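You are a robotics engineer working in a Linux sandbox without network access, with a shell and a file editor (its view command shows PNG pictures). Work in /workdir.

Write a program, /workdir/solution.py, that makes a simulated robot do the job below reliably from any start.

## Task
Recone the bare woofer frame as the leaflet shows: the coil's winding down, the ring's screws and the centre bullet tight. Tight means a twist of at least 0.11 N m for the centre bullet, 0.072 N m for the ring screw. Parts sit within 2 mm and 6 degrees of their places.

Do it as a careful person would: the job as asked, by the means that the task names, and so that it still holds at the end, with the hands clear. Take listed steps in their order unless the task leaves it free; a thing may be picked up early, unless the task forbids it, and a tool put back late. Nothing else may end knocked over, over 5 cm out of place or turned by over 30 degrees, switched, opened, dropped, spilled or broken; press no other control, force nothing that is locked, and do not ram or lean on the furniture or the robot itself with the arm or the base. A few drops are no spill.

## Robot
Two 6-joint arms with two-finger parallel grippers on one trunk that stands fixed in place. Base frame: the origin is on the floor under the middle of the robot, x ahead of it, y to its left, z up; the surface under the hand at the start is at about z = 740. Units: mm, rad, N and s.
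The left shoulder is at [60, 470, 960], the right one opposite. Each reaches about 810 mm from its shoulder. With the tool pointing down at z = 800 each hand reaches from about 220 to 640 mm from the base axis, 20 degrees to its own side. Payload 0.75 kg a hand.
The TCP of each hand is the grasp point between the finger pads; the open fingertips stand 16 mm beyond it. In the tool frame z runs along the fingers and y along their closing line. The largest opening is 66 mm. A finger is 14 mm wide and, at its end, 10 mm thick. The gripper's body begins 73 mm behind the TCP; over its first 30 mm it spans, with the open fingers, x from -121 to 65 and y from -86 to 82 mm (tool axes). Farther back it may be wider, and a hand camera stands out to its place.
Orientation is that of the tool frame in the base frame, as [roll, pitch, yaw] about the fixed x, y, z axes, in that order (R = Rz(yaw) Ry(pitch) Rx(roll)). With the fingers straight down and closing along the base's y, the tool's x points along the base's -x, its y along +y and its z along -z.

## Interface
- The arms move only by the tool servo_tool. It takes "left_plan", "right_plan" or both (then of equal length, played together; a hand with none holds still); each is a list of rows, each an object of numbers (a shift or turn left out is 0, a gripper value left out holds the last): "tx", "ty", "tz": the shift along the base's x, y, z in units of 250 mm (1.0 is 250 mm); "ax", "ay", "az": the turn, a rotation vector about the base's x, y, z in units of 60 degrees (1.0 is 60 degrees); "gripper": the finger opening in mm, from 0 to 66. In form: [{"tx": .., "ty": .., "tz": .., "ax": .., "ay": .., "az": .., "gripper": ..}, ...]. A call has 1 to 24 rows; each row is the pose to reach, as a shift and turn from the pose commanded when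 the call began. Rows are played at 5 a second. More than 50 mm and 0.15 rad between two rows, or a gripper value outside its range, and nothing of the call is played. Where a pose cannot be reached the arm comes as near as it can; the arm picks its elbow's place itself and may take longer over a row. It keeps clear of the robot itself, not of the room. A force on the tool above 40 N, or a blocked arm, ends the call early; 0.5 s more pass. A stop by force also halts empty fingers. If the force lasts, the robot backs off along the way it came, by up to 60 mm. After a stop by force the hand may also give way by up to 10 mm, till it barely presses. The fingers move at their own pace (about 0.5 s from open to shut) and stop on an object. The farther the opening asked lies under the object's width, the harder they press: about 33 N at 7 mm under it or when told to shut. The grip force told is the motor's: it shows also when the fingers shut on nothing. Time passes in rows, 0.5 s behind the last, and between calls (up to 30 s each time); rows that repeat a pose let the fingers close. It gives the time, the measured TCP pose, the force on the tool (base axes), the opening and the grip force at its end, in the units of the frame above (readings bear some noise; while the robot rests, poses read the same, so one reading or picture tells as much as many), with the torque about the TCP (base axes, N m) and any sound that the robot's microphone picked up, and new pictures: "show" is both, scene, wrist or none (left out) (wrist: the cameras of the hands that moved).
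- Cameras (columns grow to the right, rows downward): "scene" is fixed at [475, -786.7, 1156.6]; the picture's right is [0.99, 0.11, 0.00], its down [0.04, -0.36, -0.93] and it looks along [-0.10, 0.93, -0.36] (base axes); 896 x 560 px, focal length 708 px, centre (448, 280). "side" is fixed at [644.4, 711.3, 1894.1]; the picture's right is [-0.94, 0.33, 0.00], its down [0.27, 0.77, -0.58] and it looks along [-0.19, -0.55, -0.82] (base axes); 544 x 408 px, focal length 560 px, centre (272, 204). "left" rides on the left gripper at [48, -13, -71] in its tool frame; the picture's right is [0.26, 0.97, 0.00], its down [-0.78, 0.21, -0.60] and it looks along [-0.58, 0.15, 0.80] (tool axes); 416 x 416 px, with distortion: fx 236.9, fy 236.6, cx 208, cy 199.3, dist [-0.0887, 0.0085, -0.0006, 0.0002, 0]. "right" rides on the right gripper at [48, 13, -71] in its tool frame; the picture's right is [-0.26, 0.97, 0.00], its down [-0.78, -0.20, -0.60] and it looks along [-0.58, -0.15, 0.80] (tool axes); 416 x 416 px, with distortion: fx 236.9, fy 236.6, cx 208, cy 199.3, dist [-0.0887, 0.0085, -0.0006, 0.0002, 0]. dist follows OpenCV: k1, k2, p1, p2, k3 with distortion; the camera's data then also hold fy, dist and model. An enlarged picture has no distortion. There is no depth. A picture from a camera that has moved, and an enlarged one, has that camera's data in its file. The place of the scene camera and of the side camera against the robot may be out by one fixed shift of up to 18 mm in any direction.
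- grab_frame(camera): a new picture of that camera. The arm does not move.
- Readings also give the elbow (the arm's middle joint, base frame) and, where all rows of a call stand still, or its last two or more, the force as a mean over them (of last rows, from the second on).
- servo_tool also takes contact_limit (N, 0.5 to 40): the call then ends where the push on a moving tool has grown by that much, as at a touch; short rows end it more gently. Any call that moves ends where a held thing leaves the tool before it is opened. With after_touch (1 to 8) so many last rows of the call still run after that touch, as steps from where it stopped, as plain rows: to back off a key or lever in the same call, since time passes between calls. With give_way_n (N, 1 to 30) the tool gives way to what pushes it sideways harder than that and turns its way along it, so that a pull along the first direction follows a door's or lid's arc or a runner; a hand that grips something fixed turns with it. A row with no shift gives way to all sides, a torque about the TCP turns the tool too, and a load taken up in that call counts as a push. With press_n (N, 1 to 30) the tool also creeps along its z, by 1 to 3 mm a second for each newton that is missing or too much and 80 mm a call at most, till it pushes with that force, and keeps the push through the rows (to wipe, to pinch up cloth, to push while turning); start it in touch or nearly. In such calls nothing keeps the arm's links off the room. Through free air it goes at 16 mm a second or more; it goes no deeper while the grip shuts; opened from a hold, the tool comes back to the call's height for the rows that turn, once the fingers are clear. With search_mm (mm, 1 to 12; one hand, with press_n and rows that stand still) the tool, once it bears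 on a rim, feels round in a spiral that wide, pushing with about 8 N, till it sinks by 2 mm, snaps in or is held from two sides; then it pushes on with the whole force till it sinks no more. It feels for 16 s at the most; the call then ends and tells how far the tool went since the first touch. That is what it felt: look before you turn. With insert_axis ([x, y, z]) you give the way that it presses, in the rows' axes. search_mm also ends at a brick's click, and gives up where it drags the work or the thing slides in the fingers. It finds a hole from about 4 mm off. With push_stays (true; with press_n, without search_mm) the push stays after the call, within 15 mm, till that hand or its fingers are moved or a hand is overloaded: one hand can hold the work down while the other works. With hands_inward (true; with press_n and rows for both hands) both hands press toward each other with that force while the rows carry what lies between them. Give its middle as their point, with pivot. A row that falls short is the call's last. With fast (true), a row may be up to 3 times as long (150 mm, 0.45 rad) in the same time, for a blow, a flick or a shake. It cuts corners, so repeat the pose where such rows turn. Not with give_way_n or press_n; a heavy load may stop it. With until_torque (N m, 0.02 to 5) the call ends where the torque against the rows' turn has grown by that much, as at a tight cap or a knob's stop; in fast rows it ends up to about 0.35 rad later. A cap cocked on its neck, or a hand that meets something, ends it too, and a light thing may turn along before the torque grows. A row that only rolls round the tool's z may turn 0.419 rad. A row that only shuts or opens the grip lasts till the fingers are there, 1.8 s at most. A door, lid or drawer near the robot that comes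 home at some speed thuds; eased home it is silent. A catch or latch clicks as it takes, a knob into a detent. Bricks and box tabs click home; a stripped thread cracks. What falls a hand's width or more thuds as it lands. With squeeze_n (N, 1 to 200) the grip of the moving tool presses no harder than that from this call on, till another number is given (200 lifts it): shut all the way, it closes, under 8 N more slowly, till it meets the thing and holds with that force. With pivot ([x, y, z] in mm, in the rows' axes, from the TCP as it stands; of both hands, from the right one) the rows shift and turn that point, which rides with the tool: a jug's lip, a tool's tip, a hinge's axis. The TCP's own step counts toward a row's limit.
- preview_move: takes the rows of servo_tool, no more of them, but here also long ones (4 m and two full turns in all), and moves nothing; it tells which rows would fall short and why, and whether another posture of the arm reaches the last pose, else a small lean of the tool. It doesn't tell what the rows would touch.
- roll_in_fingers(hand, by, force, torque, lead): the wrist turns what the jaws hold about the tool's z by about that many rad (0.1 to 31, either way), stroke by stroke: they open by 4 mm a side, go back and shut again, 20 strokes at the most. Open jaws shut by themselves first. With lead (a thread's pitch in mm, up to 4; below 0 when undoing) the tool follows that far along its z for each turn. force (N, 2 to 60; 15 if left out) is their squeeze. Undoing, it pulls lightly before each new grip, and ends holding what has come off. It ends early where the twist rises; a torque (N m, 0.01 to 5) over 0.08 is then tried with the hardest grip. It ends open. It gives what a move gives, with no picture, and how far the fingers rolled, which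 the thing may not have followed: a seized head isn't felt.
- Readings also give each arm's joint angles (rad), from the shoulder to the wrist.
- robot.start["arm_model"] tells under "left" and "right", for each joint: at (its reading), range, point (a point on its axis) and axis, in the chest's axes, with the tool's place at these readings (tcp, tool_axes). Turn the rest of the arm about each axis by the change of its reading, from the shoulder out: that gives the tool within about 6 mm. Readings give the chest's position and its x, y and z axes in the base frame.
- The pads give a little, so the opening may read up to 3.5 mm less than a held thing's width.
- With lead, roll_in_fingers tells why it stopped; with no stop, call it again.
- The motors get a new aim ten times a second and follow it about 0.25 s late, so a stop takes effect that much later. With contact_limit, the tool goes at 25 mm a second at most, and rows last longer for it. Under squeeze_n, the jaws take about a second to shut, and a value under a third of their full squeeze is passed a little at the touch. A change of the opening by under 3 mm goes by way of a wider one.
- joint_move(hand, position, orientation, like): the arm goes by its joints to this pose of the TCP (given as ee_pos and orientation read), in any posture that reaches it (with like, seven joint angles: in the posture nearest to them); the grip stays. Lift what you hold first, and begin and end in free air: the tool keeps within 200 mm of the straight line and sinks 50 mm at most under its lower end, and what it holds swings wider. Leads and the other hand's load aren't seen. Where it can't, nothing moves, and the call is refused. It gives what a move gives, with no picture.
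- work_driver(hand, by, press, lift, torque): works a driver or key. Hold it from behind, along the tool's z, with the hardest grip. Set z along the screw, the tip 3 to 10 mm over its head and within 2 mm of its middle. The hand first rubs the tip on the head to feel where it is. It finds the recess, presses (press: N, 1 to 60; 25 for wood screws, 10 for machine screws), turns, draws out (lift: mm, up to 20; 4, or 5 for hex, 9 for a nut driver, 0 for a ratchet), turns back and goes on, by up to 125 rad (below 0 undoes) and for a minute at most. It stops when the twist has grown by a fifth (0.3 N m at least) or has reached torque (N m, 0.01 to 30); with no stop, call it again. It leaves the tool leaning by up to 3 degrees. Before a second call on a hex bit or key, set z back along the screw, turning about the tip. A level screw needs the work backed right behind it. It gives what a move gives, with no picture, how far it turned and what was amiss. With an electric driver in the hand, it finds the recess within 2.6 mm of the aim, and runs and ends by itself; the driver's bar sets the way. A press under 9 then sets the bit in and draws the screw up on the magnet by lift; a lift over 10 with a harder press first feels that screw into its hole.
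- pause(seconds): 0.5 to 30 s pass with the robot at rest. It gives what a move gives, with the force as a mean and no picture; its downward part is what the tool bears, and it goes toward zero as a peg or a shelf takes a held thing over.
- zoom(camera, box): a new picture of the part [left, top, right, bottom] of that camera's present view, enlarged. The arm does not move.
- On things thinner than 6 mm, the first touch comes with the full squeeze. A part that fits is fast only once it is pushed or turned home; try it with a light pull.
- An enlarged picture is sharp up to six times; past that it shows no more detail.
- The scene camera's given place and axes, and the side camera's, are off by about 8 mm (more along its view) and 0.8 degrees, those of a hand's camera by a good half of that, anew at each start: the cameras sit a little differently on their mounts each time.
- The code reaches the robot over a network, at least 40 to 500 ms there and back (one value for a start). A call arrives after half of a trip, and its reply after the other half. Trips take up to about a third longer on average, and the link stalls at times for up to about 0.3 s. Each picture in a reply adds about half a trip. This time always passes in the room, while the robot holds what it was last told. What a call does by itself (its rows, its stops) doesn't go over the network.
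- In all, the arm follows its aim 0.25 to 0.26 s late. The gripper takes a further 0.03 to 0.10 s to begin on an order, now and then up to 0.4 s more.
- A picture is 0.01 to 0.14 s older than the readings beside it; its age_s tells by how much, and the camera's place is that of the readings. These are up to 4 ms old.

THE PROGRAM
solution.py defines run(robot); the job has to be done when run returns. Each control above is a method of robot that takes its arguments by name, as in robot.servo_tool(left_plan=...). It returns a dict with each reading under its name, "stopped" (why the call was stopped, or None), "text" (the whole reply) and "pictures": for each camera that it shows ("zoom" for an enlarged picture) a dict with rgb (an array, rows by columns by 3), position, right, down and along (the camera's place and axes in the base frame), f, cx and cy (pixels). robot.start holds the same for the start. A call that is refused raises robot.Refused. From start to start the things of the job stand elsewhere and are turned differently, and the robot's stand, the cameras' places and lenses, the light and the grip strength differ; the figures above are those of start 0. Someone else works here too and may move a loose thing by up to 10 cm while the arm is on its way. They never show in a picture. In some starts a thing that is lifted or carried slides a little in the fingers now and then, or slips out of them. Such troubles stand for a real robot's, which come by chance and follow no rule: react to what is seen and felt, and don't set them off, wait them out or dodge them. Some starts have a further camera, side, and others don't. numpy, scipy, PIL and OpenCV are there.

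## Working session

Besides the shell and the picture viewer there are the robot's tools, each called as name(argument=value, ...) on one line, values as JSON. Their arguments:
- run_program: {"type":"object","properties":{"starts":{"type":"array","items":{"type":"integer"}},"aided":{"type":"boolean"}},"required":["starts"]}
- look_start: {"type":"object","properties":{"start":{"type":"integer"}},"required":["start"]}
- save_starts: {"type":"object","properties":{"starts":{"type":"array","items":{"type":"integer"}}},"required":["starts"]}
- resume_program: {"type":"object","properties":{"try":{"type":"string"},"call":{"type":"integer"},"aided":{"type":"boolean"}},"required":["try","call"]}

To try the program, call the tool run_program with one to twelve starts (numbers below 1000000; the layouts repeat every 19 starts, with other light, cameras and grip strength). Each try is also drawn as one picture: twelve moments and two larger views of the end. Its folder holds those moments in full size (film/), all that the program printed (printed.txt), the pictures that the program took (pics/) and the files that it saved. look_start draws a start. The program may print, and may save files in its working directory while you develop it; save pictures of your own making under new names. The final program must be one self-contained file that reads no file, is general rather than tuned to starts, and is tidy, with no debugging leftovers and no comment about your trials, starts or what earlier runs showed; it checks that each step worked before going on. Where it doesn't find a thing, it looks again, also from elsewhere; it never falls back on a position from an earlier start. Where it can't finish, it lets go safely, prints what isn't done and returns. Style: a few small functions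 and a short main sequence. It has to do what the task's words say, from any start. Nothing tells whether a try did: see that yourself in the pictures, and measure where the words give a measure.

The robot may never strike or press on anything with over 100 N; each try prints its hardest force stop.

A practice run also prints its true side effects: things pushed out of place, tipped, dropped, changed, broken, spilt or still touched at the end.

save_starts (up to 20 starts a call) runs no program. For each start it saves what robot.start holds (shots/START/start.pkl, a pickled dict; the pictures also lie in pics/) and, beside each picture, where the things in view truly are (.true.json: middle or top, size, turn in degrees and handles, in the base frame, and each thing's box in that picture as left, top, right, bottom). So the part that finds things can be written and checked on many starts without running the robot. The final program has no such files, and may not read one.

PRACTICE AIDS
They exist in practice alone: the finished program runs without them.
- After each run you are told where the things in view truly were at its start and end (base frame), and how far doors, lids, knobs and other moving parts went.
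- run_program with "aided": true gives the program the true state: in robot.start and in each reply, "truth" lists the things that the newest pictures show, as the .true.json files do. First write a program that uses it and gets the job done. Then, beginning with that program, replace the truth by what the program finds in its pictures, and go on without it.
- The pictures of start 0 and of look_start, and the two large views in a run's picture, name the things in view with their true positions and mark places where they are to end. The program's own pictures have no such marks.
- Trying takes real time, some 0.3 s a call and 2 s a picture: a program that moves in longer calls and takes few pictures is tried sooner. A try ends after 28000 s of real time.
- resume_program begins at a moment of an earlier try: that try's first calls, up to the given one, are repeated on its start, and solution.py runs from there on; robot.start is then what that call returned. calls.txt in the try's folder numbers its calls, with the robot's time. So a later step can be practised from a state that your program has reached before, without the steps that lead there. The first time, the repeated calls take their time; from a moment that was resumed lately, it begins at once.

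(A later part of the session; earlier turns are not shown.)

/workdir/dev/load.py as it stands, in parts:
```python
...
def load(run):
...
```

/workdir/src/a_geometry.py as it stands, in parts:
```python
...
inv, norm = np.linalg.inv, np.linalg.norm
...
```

```bash
cd /workdir; cat dev/e17.py; for r in 026_start10 026_start6 026_start8; do echo == $r; grep -a -A200 'take_stance' runs/$r/out.txt | grep -av '^      c\|fit ' | cut -c1-200 | head -60; done
```

```text
def turn_test(room,shape,place):
    arm,sweep=take_stance(room,shape,place); R=G['R']; start=arm.q[5]; total=0
    def state():
        T=truth_now(R,room.other(arm).name); near=[t for t in T.get(shape.name,[]) if t['centre'][2]>790]
        say('STATE',round(total,1),[short(t) for t in near+T.get('frame',[])])
    def stroke(angle,T,shut=True,**k):
        nonlocal total
        if shut: arm.grip(0,squeeze_n=200)
        r=roll(arm,angle,0 if shut else shape.width+10,until_torque=T,**k); st=arm.reply['stopped']; total+=r*shut
        roll(arm,start-arm.q[5],shape.width+10); state(); return r,st
    state()
    for T in(.03,.06): stroke(sweep,T,False)
    quick=0
    for i in range(20):
        r,st=stroke(sweep,(.06,.09,.12)[i%3] if total<28 and shape is SCREW else .06)
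        quick=quick+1 if st and r<.8 else 0
        if quick>=2 and total>(20 if shape is SCREW else 10): break
    for T in(.08,.1,.12,.15,.2,.3): stroke(.8,T)
    if shape is BULLET:
        for T in(.12,.15,.2,.3): stroke(.8,T,press_n=10)
    stroke(.8,.1); let_go(arm)
def job(R):
    k=int(os.getcwd().split('start')[-1]) if 'start' in os.getcwd() else None
    if k is None:
        T=[t for t in R.start['truth'] if t['name']=='bare woofer frame'][0]['centre']; L=pickle.load(open('/workdir/dev/layouts.pkl','rb'))
        k=min(range(19),key=lambda k:norm(np.array([t for t in L[k] if t['name']=='bare woofer frame'][0]['centre'])-T))
    seq=[RING,SCREW] if k in(1,2,5,7) else [COIL,BULLET] if k in(10,6,8) else [COIL,SPIDER,CONE,RING]
    room=Room(R); say('layout',k,[s.name for s in seq])
    try:
        persist(room,prepare)
        for shape in seq:
            places=[pose(spot+shape.seat*UP) for spot in (INSERTS if shape is SCREW else np.zeros((1,3)))]
            place=places[persist(room,fit_part,shape,places)]
            if shape.torque: turn_test(room,shape,place)
    except Trouble as t: say('STOP',t)
    for arm in room.arms: rest(arm,room)
def run(robot): recorded(robot,job)
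== 026_start10
== 026_start6
> take_stance 239 t 377.2 w 479 cpu 31 bullet
< take_stance right sweep 3.6 span 514 tilt 2
STATE 0 ['[414.0, -112.0, 807.0] y65 t0', '[415.0, -112.0, 776.0] y-92 t0']
    roll 253 3.6 3.59 {'until_torque': 0.03} tw 0.03 [ 414.08 -113.72  815.19] [-3.5 -3.4  3. ] 33.6
    roll 254 -3.59 -3.569 {} tw 0.00 [ 413.75 -113.49  814.79] [-1.9 -1.6  2.3] 33.6
STATE 0.0 ['[414.0, -112.0, 807.0] y65 t0', '[415.0, -112.0, 776.0] y-92 t0']
    roll 256 3.6 3.581 {'until_torque': 0.06} tw 0.05 [ 413.54 -113.39  814.49] [3.5 3.4 2.6] 33.6
    roll 257 -3.6 -3.586 {} tw -0.01 [ 413.31 -113.38  814.19] [-6.5 -4.6  1. ] 33.6
STATE 0.0 ['[414.0, -112.0, 807.0] y65 t0', '[415.0, -112.0, 776.0] y-92 t0']
    grip 259 21.7 33.5
    roll 260 3.6 3.583 {'until_torque': 0.06} tw 0.02 [ 413.59 -113.35  813.89] [-3.2 -4.3  0.1] 21.7
    roll 261 -3.59 -3.561 {} tw 0.00 [ 413.73 -114.23  813.49] [-1.7 -1.6  1.7] 33.0
STATE 3.6 ['[414.0, -112.0, 807.0] y-141 t0', '[414.0, -112.0, 776.0] y-92 t0']
    grip 263 21.5 33.1
    roll 264 3.6 3.59 {'until_torque': 0.06} tw -0.02 [ 412.28 -112.75  812.7 ] [0.8 1.8 1.8] 21.5
    roll 265 -3.61 -3.582 {} tw -0.00 [ 413.1  -114.24  812.8 ] [-7.5 -9.1  0.2] 32.4
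STATE 7.2 ['[414.0, -112.0, 806.0] y14 t0', '[414.0, -112.0, 776.0] y-93 t0']
    grip 267 21.5 33.1
    roll 268 3.6 3.587 {'until_torque': 0.06} tw -0.10 [ 412.26 -112.52  812.29] [5.2 5.5 1.4] 21.5
    roll 269 -3.6 -3.579 {} tw 0.08 [ 411.72 -114.24  812.11] [-9.6 -9.9  0.4] 33.5
STATE 10.8 ['[414.0, -112.0, 806.0] y166 t0', '[414.0, -112.0, 776.0] y-94 t0']
    grip 271 21.6 32.9
    roll 272 3.6 3.584 {'until_torque': 0.06} tw -0.02 [ 411.73 -113.62  812.01] [-4.2 -4.1 -0.2] 21.6
    roll 273 -3.6 -3.582 {} tw 0.08 [ 412.34 -113.9   811.7 ] [-6.  -5.6  0.4] 32.9
STATE 14.3 ['[413.0, -113.0, 805.0] y-44 t0', '[413.0, -113.0, 776.0] y-94 t0']
    grip 275 21.6 33.0
    roll 276 3.6 3.583 {'until_torque': 0.06} tw 0.00 [ 411.7  -113.3   811.61] [-7.2 -5.   0.4] 21.6
    roll 277 -3.6 -3.568 {} tw -0.04 [ 412.05 -114.35  811.21] [0.3 1.2 0. ] 32.5
STATE 17.9 ['[413.0, -113.0, 804.0] y107 t0', '[413.0, -113.0, 776.0] y-94 t0']
    grip 279 21.6 33.2
    roll 280 3.6 3.589 {'until_torque': 0.06} tw -0.02 [ 411.91 -113.82  811.01] [-7.2 -7.3 -0.4] 21.4
    roll 281 -3.61 -3.589 {} tw 0.07 [ 412.35 -114.43  810.8 ] [-1.9 -2.9 -1.1] 32.7
STATE 21.5 ['[413.0, -113.0, 804.0] y-103 t0', '[413.0, -113.0, 776.0] y-94 t0']
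    grip 283 21.6 33.4
    !! 284 ['stopped in row 11 (right hand): the torque grew by the amount asked; the commanded pose is now the measured one']
    roll 284 3.6 3.472 {'until_torque': 0.06} tw 0.26 [ 411.43 -113.43  810.61] [8.2 7.2 1.3] 21.6
    roll 285 -3.48 -3.474 {} tw 0.01 [ 411.22 -113.72  816.19] [-5.5 -6.4  3.4] 32.5
STATE 25.0 ['[413.0, -113.0, 803.0] y54 t0', '[413.0, -113.0, 776.0] y-95 t0']
    grip 287 22.1 32.7
    !! 288 ['stopped in row 4 (right hand): the torque grew by the amount asked; the commanded pose is now the measured one']
    roll 288 3.6 0.08 {'until_torque': 0.06} tw 0.22 [ 411.04 -113.3   816.09] [6.5 7.4 2.3] 22.1
    roll 289 -0.08 -0.094 {} tw -0.04 [ 411.04 -113.31  816.09] [-0.7  0.7  0.8] 33.1
STATE 25.1 ['[413.0, -113.0, 803.0] y61 t0', '[413.0, -113.0, 776.0] y-96 t0']
    grip 291 22.2 33.1
    !! 292 ['stopped in row 4 (right hand): the torque grew by the amount asked; the commanded pose is now the measured one']
    roll 292 3.6 0.057 {'until_torque': 0.06} tw 0.17 [ 411.   -113.47  816.1 ] [6.2 6.6 3.5] 22.1
    roll 293 -0.04 -0.052 {} tw -0.05 [ 410.42 -113.1   816.  ] [1.3 3.  0.8] 33.2
STATE 25.1 ['[413.0, -113.0, 803.0] y61 t0', '[413.0, -113.0, 776.0] y-96 t0']
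    grip 295 22.1 32.9
    !! 296 ['stopped in row 4 (right hand): the torque grew by the amount asked; the commanded pose is now the measured one']
    roll 296 0.8 0.098 {'until_torque': 0.08} tw 0.21 [ 410.6  -113.13  816.  ] [6.  8.1 2.1] 22.1
    roll 297 -0.09 -0.105 {} tw -0.02 [ 410.03 -112.66  815.89] [ 0.6  1.6 -1. ] 33.1
STATE 25.2 ['[413.0, -113.0, 803.0] y56 t0', '[413.0, -113.0, 776.0] y-96 t0']
    grip 299 22.2 32.7
    !! 300 ['stopped in row 4 (right hand): the torque grew by the amount asked; the commanded pose is now the measured one']
    roll 300 0.8 0.078 {'until_torque': 0.1} tw 0.17 [ 410.45 -113.2   815.99] [2.2 1.4 1.4] 22.3
    roll 301 -0.06 -0.082 {} tw -0.01 [ 410.14 -112.87  815.89] [-2.7 -2.7 -0.8] 33.2
STATE 25.3 ['[413.0, -113.0, 803.0] y59 t0', '[413.0, -113.0, 776.0] y-96 t0']
    grip 303 22.1 33.4
    !! 304 ['stopped in row 5 (right hand): the torque grew by the amount asked; the commanded pose is now the measured one']
== 026_start8
> take_stance 301 t 572.0 w 618 cpu 45 bullet
< take_stance right sweep 3.6 span 508 tilt 2
STATE 0 ['[365.0, -76.0, 807.0] y110 t0', '[365.0, -76.0, 776.0] y85 t0']
    roll 314 3.6 3.597 {'until_torque': 0.03} tw -0.06 [365.   -76.89 817.05] [-0.2 -1.2  3.6] 33.3
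    roll 315 -3.6 -3.577 {} tw 0.06 [365.23 -76.64 816.25] [0.6 1.3 3.4] 33.3
STATE 0.0 ['[365.0, -76.0, 807.0] y110 t0', '[365.0, -76.0, 776.0] y85 t0']
    roll 317 3.6 3.568 {'until_torque': 0.06} tw -0.06 [363.96 -76.8  815.93] [-5.4 -6.3  2.5] 33.3
    roll 318 -3.59 -3.553 {} tw 0.04 [364.82 -77.46 815.68] [4.4 4.7 4. ] 33.3
STATE 0.0 ['[365.0, -76.0, 807.0] y110 t0', '[365.0, -76.0, 776.0] y85 t0']
    grip 320 21.4 24.1
    roll 321 3.6 3.579 {'until_torque': 0.06} tw -0.07 [365.75 -77.84 815.15] [-0.5 -1.4  2.9] 21.3
    roll 322 -3.6 -3.566 {} tw -0.06 [364.67 -77.44 814.55] [-5.8 -7.   0.2] 32.6
STATE 3.6 ['[365.0, -76.0, 807.0] y-97 t0', '[365.0, -76.0, 776.0] y84 t0']
    grip 324 21.6 23.8
    roll 325 3.6 3.587 {'until_torque': 0.06} tw -0.11 [365.14 -77.52 814.14] [-1.6 -2.4  2.5] 21.6
    roll 326 -3.61 -3.588 {} tw -0.04 [363.87 -78.02 813.88] [-11.  -12.8  -0.9] 32.5
STATE 7.2 ['[365.0, -77.0, 806.0] y54 t0', '[365.0, -77.0, 776.0] y84 t0']
    grip 328 21.6 23.6
    roll 329 3.6 3.592 {'until_torque': 0.06} tw -0.05 [365.26 -78.28 813.87] [2.2 1.  3.5] 21.8
    roll 330 -3.6 -3.583 {} tw 0.02 [364.38 -77.59 813.38] [-3.2 -3.5  0.5] 32.7
STATE 10.8 ['[364.0, -77.0, 805.0] y-156 t0', '[364.0, -77.0, 776.0] y84 t0']
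    grip 332 21.9 23.3
    roll 333 3.6 3.594 {'until_torque': 0.06} tw 0.01 [365.18 -78.41 812.99] [-6.  -8.6  0.4] 21.6
    roll 334 -3.6 -3.579 {} tw 0.05 [364.85 -77.99 812.57] [-3.7 -5.  -0.1] 32.8
STATE 14.4 ['[364.0, -77.0, 805.0] y-6 t0', '[364.0, -77.0, 776.0] y84 t0']
    grip 336 21.8 24.0
    roll 337 3.6 3.578 {'until_torque': 0.06} tw 0.04 [364.62 -77.91 812.36] [-7.3 -9.3 -0.7] 21.9
    roll 338 -3.59 -3.565 {} tw 0.04 [364.85 -77.92 812.17] [4.3 4.6 1.7] 32.8
STATE 17.9 ['[364.0, -77.0, 804.0] y145 t0', '[364.0, -77.0, 776.0] y84 t0']
    grip 340 21.8 23.6
    roll 341 3.6 3.585 {'until_torque': 0.06} tw 0.00 [364.49 -77.8  811.84] [-0.4  0.5  0. ] 21.5
    roll 342 -3.6 -3.565 {} tw 0.08 [364.26 -78.13 811.89] [ -8.9 -12.2  -2.2] 32.9
STATE 21.5 ['[364.0, -77.0, 804.0] y-65 t0', '[364.0, -77.0, 776.0] y84 t0']
    grip 344 22.2 24.4
    !! 345 ['stopped in row 11 (right hand): the torque grew by the amount asked; the commanded pose is now the measured one']
    roll 345 3.6 3.41 {'until_torque': 0.06} tw 0.30 [362.63 -76.9  811.55] [2.3 2.6 1.4] 21.8
    roll 346 -3.42 -3.426 {} tw 0.03 [363.32 -78.26 816.84] [ -9.4 -12.1   2.4] 32.8
STATE 24.9 ['[362.0, -75.0, 803.0] y96 t0', '[362.0, -75.0, 776.0] y80 t0']
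    grip 348 22.2 24.3
    !! 349 ['stopped in row 4 (right hand): the torque grew by the amount asked; the commanded pose is now the measured one']
    roll 349 3.6 0.075 {'until_torque': 0.06} tw 0.15 [363.86 -77.38 816.89] [-3.3 -4.6 -2.1] 21.9
    roll 350 -0.06 -0.081 {} tw 0.05 [364.01 -77.59 816.72] [-5.4 -7.3 -0.9] 32.6
STATE 25.0 ['[362.0, -75.0, 803.0] y108 t0', '[362.0, -75.0, 776.0] y79 t0']
    grip 352 21.7 23.7
    !! 353 ['stopped in row 5 (right hand): the torque grew by the amount asked; the commanded pose is now the measured one']
    roll 353 3.6 0.248 {'until_torque': 0.06} tw 0.03 [363.7  -76.48 816.79] [5.  8.1 2.3] 21.7
    roll 354 -0.23 -0.262 {} tw 0.00 [363.91 -76.84 816.59] [-0.4  0.7 -1.1] 32.8
STATE 25.2 ['[361.0, -73.0, 803.0] y100 t0', '[361.0, -73.0, 776.0] y69 t0']
    grip 356 22.1 23.6
    !! 357 ['stopped in row 5 (right hand): the torque grew by the amount asked; the commanded pose is now the measured one']
    roll 357 0.8 0.616 {'until_torque': 0.08} tw 0.26 [363.49 -77.12 816.75] [5.5 7.6 1.5] 21.6
    roll 358 -0.58 -0.607 {} tw 0.03 [362.81 -77.23 816.62] [-2.3 -1.2 -1.1] 32.7
STATE 25.9 ['[360.0, -71.0, 803.0] y79 t0', '[360.0, -71.0, 776.0] y64 t0']
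    grip 360 22.1 24.3
    !! 361 ['stopped in row 5 (right hand): the torque grew by the amount asked; the commanded pose is now the measured one']
    roll 361 0.8 0.137 {'until_torque': 0.1} tw 0.20 [362.8  -77.89 816.84] [-4.2 -3.5 -0.3] 22.1
    roll 362 -0.11 -0.121 {} tw 0.02 [362.6  -77.66 816.83] [-5.2 -6.5 -1.3] 33.0
STATE 26.0 ['[357.0, -73.0, 803.0] y75 t0', '[357.0, -73.0, 776.0] y62 t0']
    grip 364 21.9 24.1
    !! 365 ['stopped in row 5 (right hand): the torque grew by the amount asked; the commanded pose is now the measured one']
```

```bash
cd /workdir; python3 - <<'E'
import pickle,numpy as np
L=pickle.load(open('dev/layouts.pkl','rb'))
for k in range(19):
    T={t['name']:t for t in L[k]}
    f=T['bare woofer frame']; e=np.array(T['electric cross screwdriver']['centre']); m=np.array(T['cross screwdriver']['centre']) if 'cross screwdriver' in T else e*0
    S=[np.array([60,470.]),np.array([60,-470.])]
    sc=[np.array(f['centre'][:2])+68*np.array([np.cos(a),np.sin(a)]) for a in np.radians(f['yaw']+45+90*np.arange(4))]
    print(k,f['centre'][:2],f['yaw'],'el',e[:2],[int(np.linalg.norm(e[:2]-s)) for s in S],'man',m[:2],[int(np.linalg.norm(m[:2]-s)) for s in S],'screws L',[int(np.linalg.norm(c-S[0])) for c in sc],'R',[int(np.linalg.norm(c-S[1])) for c in sc])
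E
```

```text
0 [360.0, -36.0] -84.0 el [ 549. -247.] [867, 537] man [ 550. -334.] [941, 508] screws L [652, 568, 525, 615] R [526, 595, 537, 459]
1 [359.0, 81.0] -102.0 el [ 549. -148.] [788, 585] man [ 550. -234.] [857, 543] screws L [558, 500, 422, 489] R [597, 687, 662, 568]
2 [371.0, 114.0] -177.0 el [ 549. -147.] [787, 586] man [ 550. -234.] [857, 543] screws L [485, 540, 469, 405] R [595, 648, 727, 681]
3 [395.0, -33.0] 97.0 el [ 549. -248.] [868, 537] man [ 550. -334.] [941, 508] screws L [540, 629, 669, 586] R [555, 482, 554, 618]
4 [412.0, 29.0] -86.0 el [ 599. -198.] [858, 603] man [ 600. -284.] [927, 571] screws L [631, 556, 497, 580] R [607, 678, 621, 543]
5 [373.0, 53.0] -94.0 el [ 549. -198.] [827, 559] man [ 550. -284.] [899, 524] screws L [589, 520, 453, 530] R [591, 674, 633, 545]
6 [415.0, -112.0] -92.0 el [ 549. -348.] [953, 503] man [ 550. -434.] [1028, 491] screws L [748, 671, 615, 698] R [506, 572, 511, 436]
7 [351.0, -48.0] 91.0 el [ 549. -248.] [868, 537] man [ 550. -334.] [941, 508] screws L [529, 617, 659, 578] R [528, 445, 505, 579]
8 [365.0, -76.0] 85.0 el [ 549. -347.] [952, 504] man [ 550. -434.] [1028, 491] screws L [558, 641, 692, 616] R [516, 432, 488, 564]
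9 [368.0, -18.0] -90.0 el [ 549. -248.] [868, 537] man [ 550. -334.] [941, 508] screws L [643, 565, 510, 595] R [538, 613, 563, 480]
10 [377.0, 22.0] -87.0 el [ 549. -198.] [827, 559] man [ 550. -284.] [899, 524] screws L [615, 537, 482, 567] R [578, 652, 599, 518]
11 [343.0, 54.0] 180.0 el [ 499. -198.] [799, 516] man [ 500. -284.] [872, 477] screws L [520, 570, 494, 436] R [530, 579, 660, 618]
12 [331.0, -43.0] -84.0 el [ 499. -298.] [884, 471] man [ 500. -384.] [960, 448] screws L [643, 556, 518, 610] R [502, 573, 517, 438]
13 [385.0, -21.0] 176.0 el [ 549. -248.] [868, 537] man [ 550. -334.] [941, 508] screws L [601, 656, 583, 521] R [488, 542, 620, 573]
14 [366.0, -10.0] -4.0 el [ 549. -248.] [868, 537] man [ 550. -334.] [941, 508] screws L [563, 502, 583, 636] R [618, 574, 487, 538]
15 [356.0, 131.0] 8.0 el [ 549. -148.] [788, 585] man [ 550. -234.] [857, 543] screws L [441, 383, 468, 516] R [736, 685, 603, 660]
16 [406.0, 19.0] -167.0 el [ 549. -198.] [827, 559] man [ 550. -284.] [899, 524] screws L [595, 632, 548, 505] R [531, 606, 666, 598]
17 [403.0, -22.0] 4.0 el [ 549. -298.] [910, 518] man [ 550. -384.] [984, 497] screws L [586, 534, 619, 665] R [632, 572, 496, 564]
18 [359.0, 1.0] -8.0 el [ 549. -198.] [827, 559] man [ 550. -284.] [899, 524] screws L [555, 488, 565, 624] R [622, 585, 494, 537]
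```

```bash
cd /workdir; python3 - <<'E'
import pickle
log=pickle.load(open('/workdir/runs/021_start1/log.pkl','rb'))
seen=set()
for n,k,r in log[::-1]:
    for t in r.get('truth',[]):
        if t['name'] not in seen or 'screw' in t['name'] and len(seen)<12 and (t['name'],tuple(t['centre'])) not in seen:
            seen.add(t['name']); seen.add((t['name'],tuple(t['centre']))); print(t)
E
cat shots/12/pics/*scene.true.json | python3 -c "
import json,sys
d=json.load(sys.stdin)
for t in (d if isinstance(d,list) else d.get('things',d)): print(t)"; ls shots/12 shots/12/pics; cat runs/021_start1/calls.txt | tail -5
```

```text
{'name': 'bare woofer frame', 'centre': [360.0, 77.0, 776.0], 'size': [149.0, 149.0, 72.0], 'yaw': -98.0, 'tilt': 0, 'foot_top_z': [740.0, 812.0]}
{'name': 'voice coil', 'centre': [360.0, 77.0, 772.0], 'size': [29.0, 29.0, 40.0], 'yaw': -108.0, 'tilt': 0, 'foot_top_z': [752.0, 792.0]}
{'name': 'spider ring', 'centre': [359.0, 77.0, 778.0], 'size': [58.0, 58.0, 8.0], 'yaw': -108.0, 'tilt': 0, 'foot_top_z': [774.0, 782.0]}
{'name': 'paper cone', 'centre': [360.0, 77.0, 796.0], 'size': [123.0, 123.0, 28.0], 'yaw': -173.0, 'tilt': 0, 'foot_top_z': [782.0, 810.0]}
{'name': 'clamp ring', 'centre': [359.0, 77.0, 809.0], 'size': [150.0, 150.0, 8.0], 'yaw': 127.0, 'tilt': 0, 'foot_top_z': [805.0, 813.0]}
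{'name': 'centre bullet', 'centre': [504.0, -91.0, 777.0], 'size': [23.0, 23.0, 74.0], 'yaw': -97.0, 'tilt': 0, 'foot_top_z': [740.0, 814.0]}
{'name': 'ring screw', 'centre': [574.0, 85.0, 749.0], 'size': [9.0, 9.0, 18.0], 'yaw': -17.0, 'tilt': 0, 'foot_top_z': [740.0, 758.0]}
{'name': 'way bar (green end pushed in: it drives in; red: o', 'centre': [544.0, -148.0, 848.0], 'moves': 'slides', 'axis': [-1.0, 0.0, -0.01], 'now': 5.0, 'shut_open': [-5.0, 5.0]}
{'name': 'electric cross screwdriver shaft', 'centre': [550.0, -148.0, 795.0], 'moves': 'turns', 'axis': [-0.01, 0.0, 1.0], 'pivot': [550.0, -148.0, 746.0], 'now': -0.0, 'shut_open': [0.0, 360.0]}
{'name': 'electric cross screwdriver', 'centre': [549.0, -148.0, 899.0], 'size': [42.0, 42.0, 134.0], 'yaw': -90.0, 'tilt': 0, 'foot_top_z': [832.0, 966.0]}
{'name': 'scrap tray', 'centre': [420.0, -490.0, 754.0], 'size': [130.0, 100.0, 28.0], 'yaw': -90.0, 'tilt': 0, 'foot_top_z': [740.0, 768.0]}
{'name': 'cross screwdriver', 'centre': [550.0, -234.0, 841.0], 'size': [32.0, 28.0, 190.0], 'yaw': -90.0, 'tilt': 1, 'foot_top_z': [746.0, 936.0]}
{'name': 'leaflet', 'centre': [746.0, 225.0, 873.0], 'size': [420.0, 193.0, 265.0], 'yaw': -84.0, 'tilt': 0, 'foot_top_z': [740.0, 1005.0]}
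{'name': 'bare woofer frame', 'centre': [331.0, -43.0, 776.0], 'size': [149.0, 149.0, 72.0], 'yaw': -84.0, 'tilt': 0, 'foot_top_z': [740.0, 812.0], 'box': [393, 286, 521, 375]}
{'name': 'voice coil', 'centre': [515.0, 28.0, 760.0], 'size': [29.0, 29.0, 40.0], 'yaw': 142.0, 'tilt': 0, 'foot_top_z': [740.0, 780.0], 'box': [574, 302, 599, 337]}
{'name': 'spider ring', 'centre': [289.0, 179.0, 754.0], 'size': [58.0, 58.0, 8.0], 'yaw': -83.0, 'tilt': 0, 'foot_top_z': [750.0, 758.0], 'box': [390, 287, 425, 301]}
{'name': 'paper cone', 'centre': [449.0, 235.0, 754.0], 'size': [123.0, 123.0, 28.0], 'yaw': 170.0, 'tilt': 0, 'foot_top_z': [740.0, 768.0], 'box': [468, 264, 545, 292]}
{'name': 'clamp ring', 'centre': [316.0, -282.0, 744.0], 'size': [150.0, 150.0, 8.0], 'yaw': -72.0, 'tilt': 0, 'foot_top_z': [740.0, 748.0], 'box': [388, 418, 562, 521]}
{'name': 'centre bullet', 'centre': [518.0, 81.0, 777.0], 'size': [23.0, 23.0, 74.0], 'yaw': 123.0, 'tilt': 0, 'foot_top_z': [740.0, 814.0], 'box': [568, 269, 587, 323]}
{'name': 'ring screw', 'centre': [436.0, -61.0, 749.0], 'size': [9.0, 9.0, 18.0], 'yaw': -100.0, 'tilt': 0, 'foot_top_z': [740.0, 758.0], 'box': [541, 347, 549, 363]}
{'name': 'ring screw', 'centre': [333.0, -282.0, 749.0], 'size': [9.0, 9.0, 18.0], 'yaw': -59.0, 'tilt': 0, 'foot_top_z': [740.0, 758.0], 'box': [490, 446, 500, 468]}
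{'name': 'ring screw', 'centre': [432.0, -295.0, 749.0], 'size': [9.0, 9.0, 18.0], 'yaw': -141.0, 'tilt': 0, 'foot_top_z': [740.0, 758.0], 'box': [604, 448, 615, 470]}
{'name': 'ring screw', 'centre': [495.0, -33.0, 749.0], 'size': [9.0, 9.0, 18.0], 'yaw': 142.0, 'tilt': 0, 'foot_top_z': [740.0, 758.0], 'box': [582, 337, 589, 352]}
{'name': 'electric cross screwdriver', 'centre': [499.0, -298.0, 899.0], 'size': [42.0, 42.0, 134.0], 'yaw': -90.0, 'tilt': 0, 'foot_top_z': [832.0, 966.0], 'box': [667, 210, 749, 374]}
{'name': 'cross screwdriver', 'centre': [500.0, -384.0, 841.0], 'size': [32.0, 28.0, 190.0], 'yaw': -90.0, 'tilt': 1, 'foot_top_z': [746.0, 936.0], 'box': [733, 278, 795, 449]}
{'name': 'way bar (green end pushed in: it drives in; red: o', 'centre': [494.0, -298.0, 848.0], 'moves': 'slides', 'axis': [-1.0, 0.0, -0.01], 'now': 5.0, 'shut_open': [-5.0, 5.0], 'box': [660, 346, 723, 360]}
{'name': 'electric cross screwdriver shaft', 'centre': [500.0, -298.0, 795.0], 'moves': 'turns', 'axis': [-0.01, 0.0, 1.0], 'pivot': [500.0, -298.0, 746.0], 'now': -0.0, 'shut_open': [0.0, 360.0], 'box': [688, 372, 699, 397]}
{'name': 'scrap tray', 'centre': [370.0, -640.0, 754.0], 'size': [130.0, 100.0, 28.0], 'yaw': -90.0, 'tilt': 0, 'foot_top_z': [740.0, 768.0]}
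{'name': 'glue bottle', 'centre': [800.0, -430.0, 827.0], 'size': [66.0, 42.0, 175.0], 'yaw': -90.0, 'tilt': 0, 'foot_top_z': [740.0, 915.0]}
shots/12:
pics
start.pkl

shots/12/pics:
000_left.json
000_left.png
000_left.true.json
000_right.json
000_right.png
000_right.true.json
000_scene.json
000_scene.png
000_scene.true.json
000_side.json
000_side.png
000_side.true.json
401 879.3 s pause
402 883.0 s servo_tool
403 883.4 s grab_frame
404 883.8 s zoom
405 884.2 s zoom
```

View /workdir/start0/pics/000_scene.png

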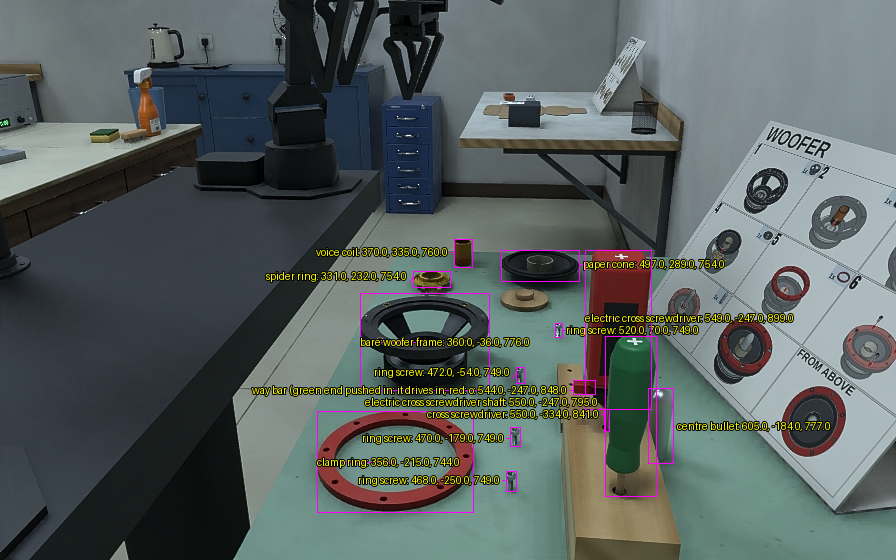

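```bash
cd /workdir; for r in 026_start6 026_start8; do echo == $r; grep -a -A300 'take_stance' runs/$r/out.txt | grep -av '^      c\|fit \|!!\|grip\|roll [0-9]* -' | cut -c1-130 | tail -n +24; done; python3 - <<'E'
import pickle
L=pickle.load(open('/workdir/dev/layouts.pkl','rb'))
print([[t['now'] for t in L[k] if 'way bar' in t['name']] for k in range(19)])
E
```

```text
== 026_start6
    roll 292 3.6 0.057 {'until_torque': 0.06} tw 0.17 [ 411.   -113.47  816.1 ] [6.2 6.6 3.5] 22.1
STATE 25.1 ['[413.0, -113.0, 803.0] y61 t0', '[413.0, -113.0, 776.0] y-96 t0']
    roll 296 0.8 0.098 {'until_torque': 0.08} tw 0.21 [ 410.6  -113.13  816.  ] [6.  8.1 2.1] 22.1
STATE 25.2 ['[413.0, -113.0, 803.0] y56 t0', '[413.0, -113.0, 776.0] y-96 t0']
    roll 300 0.8 0.078 {'until_torque': 0.1} tw 0.17 [ 410.45 -113.2   815.99] [2.2 1.4 1.4] 22.3
STATE 25.3 ['[413.0, -113.0, 803.0] y59 t0', '[413.0, -113.0, 776.0] y-96 t0']
    roll 304 0.8 0.697 {'until_torque': 0.12} tw 0.31 [ 408.09 -111.72  816.03] [7.4 7.8 3. ] 21.6
STATE 26.0 ['[410.0, -112.0, 803.0] y37 t0', '[410.0, -112.0, 776.0] y-107 t0']
    roll 308 0.8 0.791 {'until_torque': 0.15} tw 0.01 [ 408.16 -110.07  816.22] [7.4 6.5 1.8] 21.5
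STATE 26.8 ['[410.0, -109.0, 803.0] y3 t0', '[410.0, -109.0, 776.0] y-139 t0']
    roll 312 0.8 0.782 {'until_torque': 0.2} tw -0.31 [ 408.25 -107.77  817.41] [-0.8  0.3 -0.2] 21.5
STATE 27.6 ['[409.0, -106.0, 803.0] y-27 t0', '[409.0, -106.0, 776.0] y-170 t0']
    roll 316 0.8 0.778 {'until_torque': 0.3} tw -0.35 [ 408.99 -108.18  817.61] [5.8 7.  2.9] 21.4
STATE 28.3 ['[409.0, -105.0, 803.0] y-58 t0', '[409.0, -105.0, 776.0] y160 t0']
    roll 320 0.8 0.418 {'until_torque': 0.12, 'press_n': 10} tw 0.20 [ 411.01 -105.67  816.53] [-7.7 -7.5  1.8] 21.5
STATE 28.8 ['[410.0, -102.0, 803.0] y-69 t0', '[410.0, -102.0, 776.0] y144 t0']
    roll 324 0.8 0.126 {'until_torque': 0.15, 'press_n': 10} tw 0.19 [ 412.46 -101.72  816.38] [4.4 5.4 0.2] 21.4
STATE 28.9 ['[412.0, -100.0, 803.0] y-80 t0', '[412.0, -100.0, 776.0] y134 t0']
    roll 328 0.8 0.628 {'until_torque': 0.2, 'press_n': 10} tw 0.20 [413.49 -99.29 815.05] [7.9 7.9 1.3] 21.2
STATE 29.5 ['[414.0, -97.0, 803.0] y-108 t0', '[414.0, -97.0, 776.0] y109 t0']
    roll 332 0.8 0.785 {'until_torque': 0.3, 'press_n': 10} tw -0.31 [417.88 -93.89 813.97] [ 9.7  8.2 12.3] 22.0
STATE 30.3 ['[418.0, -93.0, 803.0] y-132 t0', '[418.0, -93.0, 776.0] y85 t0']
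    roll 336 0.8 0.054 {'until_torque': 0.1} tw 0.13 [414.91 -94.73 807.78] [-1.1 -0.4  0.4] 21.5
STATE 30.4 ['[417.0, -94.0, 803.0] y-136 t0', '[417.0, -94.0, 776.0] y69 t0']
END t 548.9 w 741
== 026_start8
    roll 353 3.6 0.248 {'until_torque': 0.06} tw 0.03 [363.7  -76.48 816.79] [5.  8.1 2.3] 21.7
STATE 25.2 ['[361.0, -73.0, 803.0] y100 t0', '[361.0, -73.0, 776.0] y69 t0']
    roll 357 0.8 0.616 {'until_torque': 0.08} tw 0.26 [363.49 -77.12 816.75] [5.5 7.6 1.5] 21.6
STATE 25.9 ['[360.0, -71.0, 803.0] y79 t0', '[360.0, -71.0, 776.0] y64 t0']
    roll 361 0.8 0.137 {'until_torque': 0.1} tw 0.20 [362.8  -77.89 816.84] [-4.2 -3.5 -0.3] 22.1
STATE 26.0 ['[357.0, -73.0, 803.0] y75 t0', '[357.0, -73.0, 776.0] y62 t0']
    roll 365 0.8 0.22 {'until_torque': 0.12} tw -0.02 [363.64 -76.57 816.51] [3.2 5.4 0.9] 21.2
STATE 26.2 ['[355.0, -69.0, 803.0] y62 t0', '[355.0, -69.0, 776.0] y48 t0']
    roll 369 0.8 0.492 {'until_torque': 0.15} tw 0.04 [367.54 -81.65 816.76] [5.3 7.3 1.7] 0.0
STATE 26.7 ['[353.0, -69.0, 803.0] y63 t0', '[353.0, -69.0, 776.0] y49 t0']
    roll 373 0.8 0.8 {'until_torque': 0.2} tw -0.00 [368.92 -83.08 816.63] [2.4 1.6 1.1] 0.0
STATE 27.5 ['[345.0, -73.0, 803.0] y59 t0', '[345.0, -73.0, 776.0] y45 t0']
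    roll 377 0.8 0.801 {'until_torque': 0.3} tw 0.02 [367.93 -82.15 816.81] [1.6 2.6 0. ] 0.0
STATE 28.3 ['[341.0, -73.0, 803.0] y58 t0', '[341.0, -73.0, 776.0] y44 t0']
    roll 381 0.8 0.742 {'until_torque': 0.12, 'press_n': 10} tw 0.07 [368.69 -79.97 802.63] [-0.9 -2.4  1.1] 0.0
STATE 29.1 ['[339.0, -73.0, 803.0] y57 t0', '[339.0, -73.0, 776.0] y44 t0']
    roll 385 0.8 0.803 {'until_torque': 0.15, 'press_n': 10} tw 0.01 [375.67 -79.19 794.41] [6.8 3.4 8. ] 0.0
STATE 29.9 ['[333.0, -99.0, 803.0] y105 t0', '[334.0, -99.0, 776.0] y90 t0']
    roll 389 0.8 0.798 {'until_torque': 0.2, 'press_n': 10} tw -0.15 [363.92 -70.56 786.1 ] [ 2.7  9.1 17.1] 0.0
STATE 30.7 ['[351.0, -104.0, 803.0] y129 t0', '[351.0, -104.0, 776.0] y115 t0']
    roll 393 0.8 0.26 {'until_torque': 0.3, 'press_n': 10} tw 0.07 [369.16 -75.86 779.02] [ 1.1 -1.1 -0.1] 0.0
STATE 30.9 ['[349.0, -100.0, 803.0] y126 t0', '[349.0, -100.0, 776.0] y112 t0']
    roll 397 0.8 0.446 {'until_torque': 0.1} tw -0.05 [368.22 -75.29 780.15] [ 2.7  3.6 -0.2] 0.1
STATE 31.4 ['[348.0, -101.0, 803.0] y132 t0', '[348.0, -100.0, 776.0] y118 t0']
END t 773.0 w 906
[[5.0], [5.0], [5.0], [5.0], [5.0], [5.0], [5.0], [5.0], [5.0], [5.0], [5.0], [5.0], [5.0], [5.0], [5.0], [5.0], [5.0], [5.0], [5.0]]
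```

```bash
cd /workdir; for r in 028_start7 028_start12; do echo == $r; awk '/> plan/{buf=""} {print}' runs/$r/out.txt | grep -a -n 'ring\|lower\|TROUBLE\|< plan\|^      c l' | grep -av 'find' | cut -c1-190 | awk '/pick ring|pick.* ring|fit pick ring/{on=1} on{print}' | head -64; done
```

```text
== 028_start7
175:  fit pick ring [294] [-0.26 -0.63  0.  ] [0.  0.  0.2] 0.91 at [ 397.4 -326.5  744. ] true [401.0, -321.0, 744.0] y-98 t0
176:  fit pick ring [296] [-0.07 -0.32  0.  ] [ 0.   0.  -0.2] 0.85 at [ 397.3 -326.8  744. ] true [401.0, -321.0, 744.0] y-98 t0
184:  fit gauge_grip ring [305] [ 1.99 -0.95  0.78] [-0.4  0.1 -1.2] 0.84 at [ 400.5 -327.7  775.6] true [404.0, -323.0, 775.0] y-100 t1
188:  fit gauge_grip ring [311, 312] [0.04 0.14 0.29] [ 0.4  0.2 -0.4] 0.87 at [349.4 -52.9 847.5] true [349.0, -49.0, 847.0] y-44 t1
189:  fit gauge_grip ring [314] [-0.11  0.36  0.95] [-0.6  1.  -0.3] 0.98 at [352.8 -50.7 835.7] true [352.0, -47.0, 834.0] y-44 t1
198:> lower 323 t 496.8 w 630 cpu 39 right
199:      c l 323 [-0.84 -0.17  6.99] 2.2 [-7.2 -8.8  3.2]
200:      c l 324 [-1.15  0.02  4.31] 2.4 [-5.5 -6.   4.8]
201:      c l 325 [-0.95  0.12  4.2 ] 2.3 [-5.  -5.8  8.1]
202:      c l 326 [-0.75  0.22  4.1 ] 2.3 [-5.2 -6.6 11.3]
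203:< lower 4.1
206:  fit gauge_grip ring [331, 332] [ 0.56  0.15 -0.39] [ 0.8 -1.  -0.1] 0.84 at [351.8 -53.8 838.2] true [351.0, -50.0, 837.0] y-44 t1
207:  fit gauge_grip ring [334] [-0.22 -0.39  1.05] [-0.5  1.5 -0.3] 0.98 at [355.5 -53.8 833.6] true [355.0, -50.0, 832.0] y-44 t0
215:> lower 342 t 514.3 w 664 cpu 40 right
216:      c l 342 [-0.67 -0.47  7.43] 2.0 [-4.  -5.4  4. ]
217:      c l 343 [-0.86  0.22  6.02] 1.9 [-3.7 -3.8  5.8]
218:      c l 344 [-1.36  0.32  4.12] 2.0 [-2.2 -1.2  9.3]
219:      c l 345 [-1.26  0.32  4.12] 2.0 [-6.2 -6.1 12.3]
220:      c l 346 [-0.96  0.52  4.01] 1.9 [-13.8 -15.8  12.3]
221:< lower 4.01
224:  fit gauge_grip ring [351, 352] [-0.07  0.1  -1.2 ] [ 0.2 -1.6  0.5] 0.86 at [351.3 -54.6 838.1] true [351.0, -51.0, 837.0] y-44 t1
225:  fit gauge_grip ring [354] [-0.14  0.14  0.86] [-0.5  1.5 -0.3] 1.0 at [352.9 -53.4 833.2] true [353.0, -50.0, 831.0] y-44 t0
232:> lower 361 t 531.8 w 698 cpu 41 right
233:      c l 361 [0.28 0.82 7.82] 1.5 [1.1 0.1 6.2]
234:      c l 362 [0.06 0.73 5.8 ] 1.3 [-6.6 -7.1  3.4]
235:      c l 363 [0.16 0.11 4.64] 1.7 [-3.9 -4.8  6.2]
236:      c l 364 [0.25 0.11 4.54] 1.7 [-4.2 -5.4 11.2]
237:< lower 4.54
240:  fit gauge_grip ring [369, 370] [ 1.13  0.18 -0.67] [ 0.9 -1.4 -0. ] 0.84 at [351.6 -53.6 838.2] true [351.0, -50.0, 837.0] y-43 t1
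241:  fit gauge_grip ring [372] [-0.34  0.25  0.81] [-0.9  1.4 -0.4] 0.98 at [352.  -53.3 830.5] true [351.0, -50.0, 829.0] y-44 t0
249:> lower 380 t 549.6 w 732 cpu 41 right
250:      c l 380 [-0.32 -0.59  5.62] 2.0 [-6.3 -9.7  3.5]
251:      c l 381 [-0.32 -0.5   4.62] 2.0 [ -7.8 -10.7   3.5]
252:      c l 382 [-0.12 -0.4   4.51] 2.0 [-5.5 -8.   9.4]
253:< lower 4.51
256:  fit gauge_grip ring [387, 388] [ 0.18 -0.45 -1.  ] [ 0.8 -1.4  0.3] 0.89 at [351.  -54.5 837.3] true [350.0, -51.0, 837.0] y-43 t1
257:  fit gauge_grip ring [390] [ 0.02  0.54 -0.54] [0.1 1.8 1.1] 0.98 at [354.9 -53.7 831.8] true [355.0, -50.0, 828.0] y-42 t0
272:> lower 405 t 573.6 w 787 cpu 42 right
273:      c l 405 [-0.7   0.46  7.22] 2.2 [-8.5 -6.1  4.2]
274:      c l 406 [0.09 0.46 5.71] 2.2 [-5.3 -0.7  6. ]
275:      c l 407 [0.37 0.66 5.3 ] 2.1 [-7.2 -2.6  8.8]
276:      c l 408 [0.49 0.75 4.31] 2.2 [-7.5 -5.   9.3]
277:< lower 4.31
280:  fit gauge_grip ring [413, 414] [0.28 0.07 0.63] [1.6 0.1 0.4] 0.87 at [354.3 -54.3 839.3] true [354.0, -50.0, 839.0] y-43 t1
281:  fit gauge_grip ring [416] [-0.19  0.04  0.99] [-0.5  1.  -0.3] 0.92 at [355.3 -51.2 835.1] true [355.0, -47.0, 833.0] y-43 t1
291:> lower 426 t 593.3 w 823 cpu 43 right
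292:      c l 426 [-0.45 -0.1   7.32] 1.4 [-3.7 -5.4  6.4]
293:      c l 427 [-0.35 -0.    7.12] 1.4 [-3.1 -5.5  9. ]
294:      c l 428 [0.46 0.59 6.18] 1.1 [-2.7 -3.  12.5]
295:< lower 6.18
298:  fit gauge_grip ring [433, 434] [-0.08 -0.33 -0.14] [ 0.8 -0.6  0.7] 0.85 at [352.2 -56.6 837.2] true [351.0, -53.0, 836.0] y-43 t1
299:  fit gauge_grip ring [436] [-0.2   0.06  1.05] [-0.2  1.2 -0.3] 0.95 at [351.5 -55.4 829.8] true [351.0, -52.0, 828.0] y-42 t0
308:> lower 445 t 610.8 w 852 cpu 43 right
309:      c l 445 [-0.32  0.26  7.75] 1.3 [-1.1 -1.2  5.6]
310:      c l 446 [-0.02  0.55  7.04] 1.2 [-5.  -5.   5.7]
311:      c l 447 [0.28 0.85 5.64] 1.2 [-7.9 -8.2  5.1]
312:      c l 448 [0.58 0.94 5.03] 1.0 [-5.9 -6.3  8.6]
313:      c l 449 [0.48 1.24 2.74] 1.1 [-7.  -9.4  6.2]
314:      c l 450 [0.58 1.24 2.64] 1.1 [-1.4 -2.6 11.3]
315:      c l 451 [0.58 1.34 2.64] 1.1 [-6.  -7.5 11.5]
316:< lower 2.64
319:  fit gauge_grip ring [456, 457] [ 0.49  0.03 -0.4 ] [ 0.7 -0.7  0.2] 0.86 at [353.2 -54.6 836.6] true [352.0, -51.0, 836.0] y-42 t0
320:  fit gauge_grip ring [459] [-0.2   0.03  1.39] [-0.3  1.3 -0.5] 0.95 at [355.6 -53.9 831.5] true [355.0, -50.0, 830.0] y-42 t0
327:> lower 466 t 630.4 w 896 cpu 44 right
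== 028_start12
149:  fit pick ring [266] [0.4  0.36 0.  ] [ 0.   0.  -0.3] 0.59 at [ 321.4 -278.9  744. ] true [316.0, -282.0, 744.0] y-72 t0
150:  fit pick ring [268] [-0.01 -0.23  0.  ] [ 0.   0.  -0.1] 0.87 at [ 321.4 -279.1  744. ] true [316.0, -282.0, 744.0] y-72 t0
158:< TROUBLE pick the ring slipped out of the fingers
159:TROUBLE the ring slipped out of the fingers
161:CLOSE slip ring [322.0, -283.0, 744.0] y-76 t0 [150.0, 150.0, 8.0] right 121 [285, 289, 293, 298]
164:< survey [('ring', [328.0, -280.0, 744.0]), ('bullet', [520.0, 88.0, 777.0]), ('screw', [438.0, -290.0, 749.0]), ('screw', [496.0, -26.0, 749.0]), ('screw', [438.0, -56.0, 749.0]), ('scr
166:< plan right [ 328. -280.  744.] tilt 0 span 293 place 0
168:  fit pick ring [324] [ 0.28 -0.46  0.  ] [ 0.   0.  -0.4] 0.6 at [ 327.8 -280.3  744. ] true [322.0, -283.0, 744.0] y-76 t0
169:  fit pick ring [326] [0.22 0.12 0.  ] [0. 0. 0.] 0.86 at [ 328.  -280.2  744. ] true [322.0, -283.0, 744.0] y-76 t0
176:  fit gauge_grip ring [334] [ 1.37 -0.43  1.2 ] [ 0.4 -0.5 -1.1] 0.92 at [ 329.  -280.5  775.4] true [324.0, -284.0, 774.0] y-77 t0
180:  fit gauge_grip ring [340, 341] [-0.6  -0.1  -1.45] [-0.5  0.2 -0.1] 0.85 at [334.8 -39.  848. ] true [334.0, -43.0, 847.0] y-39 t0
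181:  fit gauge_grip ring [343] [ 0.13 -0.18  1.19] [-0.8  0.5 -0. ] 0.9 at [335.1 -38.  836.5] true [334.0, -42.0, 835.0] y-39 t1
193:> lower 355 t 614.6 w 734 cpu 48 right
194:      c l 355 [-0.02  0.88  6.81] 1.2 [-5.2 -6.7  3.1]
195:      c l 356 [-0.13  0.7   5.58] 1.2 [-2.3 -4.3  4.9]
196:      c l 357 [0.37 0.8  5.28] 1.2 [-0.1 -2.3  7.9]
197:      c l 358 [0.67 0.61 3.76] 1.2 [-3.1 -4.7 10. ]
198:      c l 359 [0.76 0.61 3.75] 1.3 [ 0.3 -0.4 15.1]
199:      c l 360 [0.76 0.61 3.85] 1.3 [ -8.5 -12.6  13.9]
200:< lower 3.85
203:  fit gauge_grip ring [365, 366] [0.41 0.49 0.02] [ 0.8 -0.6 -0.1] 0.85 at [334.9 -38.8 839.9] true [333.0, -43.0, 839.0] y-39 t1
204:  fit gauge_grip ring [368] [-0.45  0.01  0.67] [-0.9  0.9  0.1] 0.9 at [337.  -38.1 834.1] true [336.0, -42.0, 832.0] y-39 t0
213:> lower 377 t 636.9 w 782 cpu 49 right
214:      c l 377 [-1.16  0.56  6.08] 2.0 [-2.2 -3.5  5. ]
215:      c l 378 [-0.97  0.58  4.44] 2.2 [-4.3 -5.8  5.8]
216:      c l 379 [-0.57  0.98  4.36] 2.0 [-4.5 -3.8 10.2]
217:      c l 380 [-0.45  1.08  4.39] 1.9 [-3.2 -2.8 14.4]
218:< lower 4.39
221:  fit gauge_grip ring [385, 386] [ 0.61 -0.41 -1.2 ] [ 0.9 -1.  -0.2] 0.84 at [333.6 -41.2 836.8] true [332.0, -45.0, 836.0] y-39 t1
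222:  fit gauge_grip ring [388] [-0.28  0.46  1.36] [-1.2  1.6 -0.2] 0.96 at [334.1 -39.8 831.7] true [333.0, -44.0, 829.0] y-39 t1
230:> lower 396 t 655.8 w 825 cpu 49 right
231:      c l 396 [ 0.21 -0.67  7.44] 2.7 [-6.8 -8.3  5.6]
232:      c l 397 [ 0.31 -0.17  6.75] 2.6 [-2.9 -3.6  6. ]
233:      c l 398 [ 0.91 -0.55  4.61] 2.6 [-2.  -4.5  8.2]
234:      c l 399 [ 1.01 -0.45  4.51] 2.6 [-7.1 -9.6  9.7]
235:      c l 400 [ 1.24 -0.14  4.54] 2.6 [-10.9 -12.3  12.4]
236:< lower 4.54
239:  fit gauge_grip ring [405, 406] [ 0.73 -0.2  -0.53] [ 1.3 -1.6 -0.4] 0.84 at [335.  -40.7 836.7] true [334.0, -45.0, 836.0] y-39 t2
240:  fit gauge_grip ring [408] [-0.38  0.35  0.39] [-0.3  0.7  0.2] 0.87 at [334.1 -40.7 829.4] true [333.0, -44.0, 828.0] y-39 t0
245:> lower 413 t 672.3 w 861 cpu 50 right
246:      c l 413 [0.25 0.52 9.02] 0.6 [-1.  -3.8  4.3]
247:      c l 414 [0.76 0.83 7.52] 0.5 [-1.5 -2.4  5.7]
248:      c l 415 [ 0.35 -0.14  5.54] 0.9 [-10.2 -13.7   5.1]
249:      c l 416 [ 0.35 -0.24  5.34] 0.9 [ -7.8 -10.7   8.5]
250:      c l 417 [ 0.36 -0.33  4.23] 1.0 [ -8.3 -11.9  11.1]
251:< lower 4.23
254:  fit gauge_grip ring [422, 423] [-0.01  0.23  0.19] [ 0.7 -0.4 -0.1] 0.85 at [335.  -40.7 838.8] true [334.0, -45.0, 838.0] y-38 t1
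255:  fit gauge_grip ring [425] [ 0.85 -0.07  0.86] [-0.2  1.2 -0.1] 0.89 at [335.8 -40.6 830.8] true [334.0, -45.0, 828.0] y-38 t0
264:> lower 434 t 693.3 w 898 cpu 51 right
265:      c l 434 [1.03 1.39 7.78] 0.8 [3.6 3.7 6.6]
266:      c l 435 [0.22 1.41 5.55] 1.0 [-3.6 -3.2  4.1]
267:      c l 436 [0.13 1.33 4.25] 1.1 [-2.2 -1.2  8. ]
268:      c l 437 [0.13 1.33 4.15] 1.1 [-2.5 -1.6 10.7]
269:< lower 4.15
272:  fit gauge_grip ring [442, 443] [-0.43 -0.1  -0.98] [ 0.1 -1.3  0. ] 0.86 at [333.9 -41.4 837.7] true [333.0, -45.0, 837.0] y-38 t1
273:  fit gauge_grip ring [445] [0.1  0.22 1.7 ] [-0.5  1.9 -0.2] 0.97 at [336.  -39.2 832.7] true [335.0, -43.0, 830.0] y-39 t0
284:> lower 456 t 716.0 w 936 cpu 51 right
285:      c l 456 [0.05 0.34 5.2 ] 2.1 [2.1 2.4 6.2]
286:      c l 457 [0.15 0.34 5.1 ] 2.1 [-7.8 -7.4  6.6]
287:      c l 458 [0.27 0.35 5.02] 2.0 [-6.2 -6.9 10.1]
288:< lower 5.02
291:  fit gauge_grip ring [463, 464] [-0.26 -0.48 -1.82] [ 0.5 -2.3  0.6] 0.85 at [334.3 -39.5 838.3] true [333.0, -43.0, 837.0] y-38 t2
292:  fit gauge_grip ring [466] [-0.1   0.1   1.07] [-0.4  1.5 -0.2] 0.91 at [335.1 -40.4 831.6] true [334.0, -44.0, 829.0] y-38 t0
299:> lower 473 t 732.5 w 973 cpu 52 right
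```

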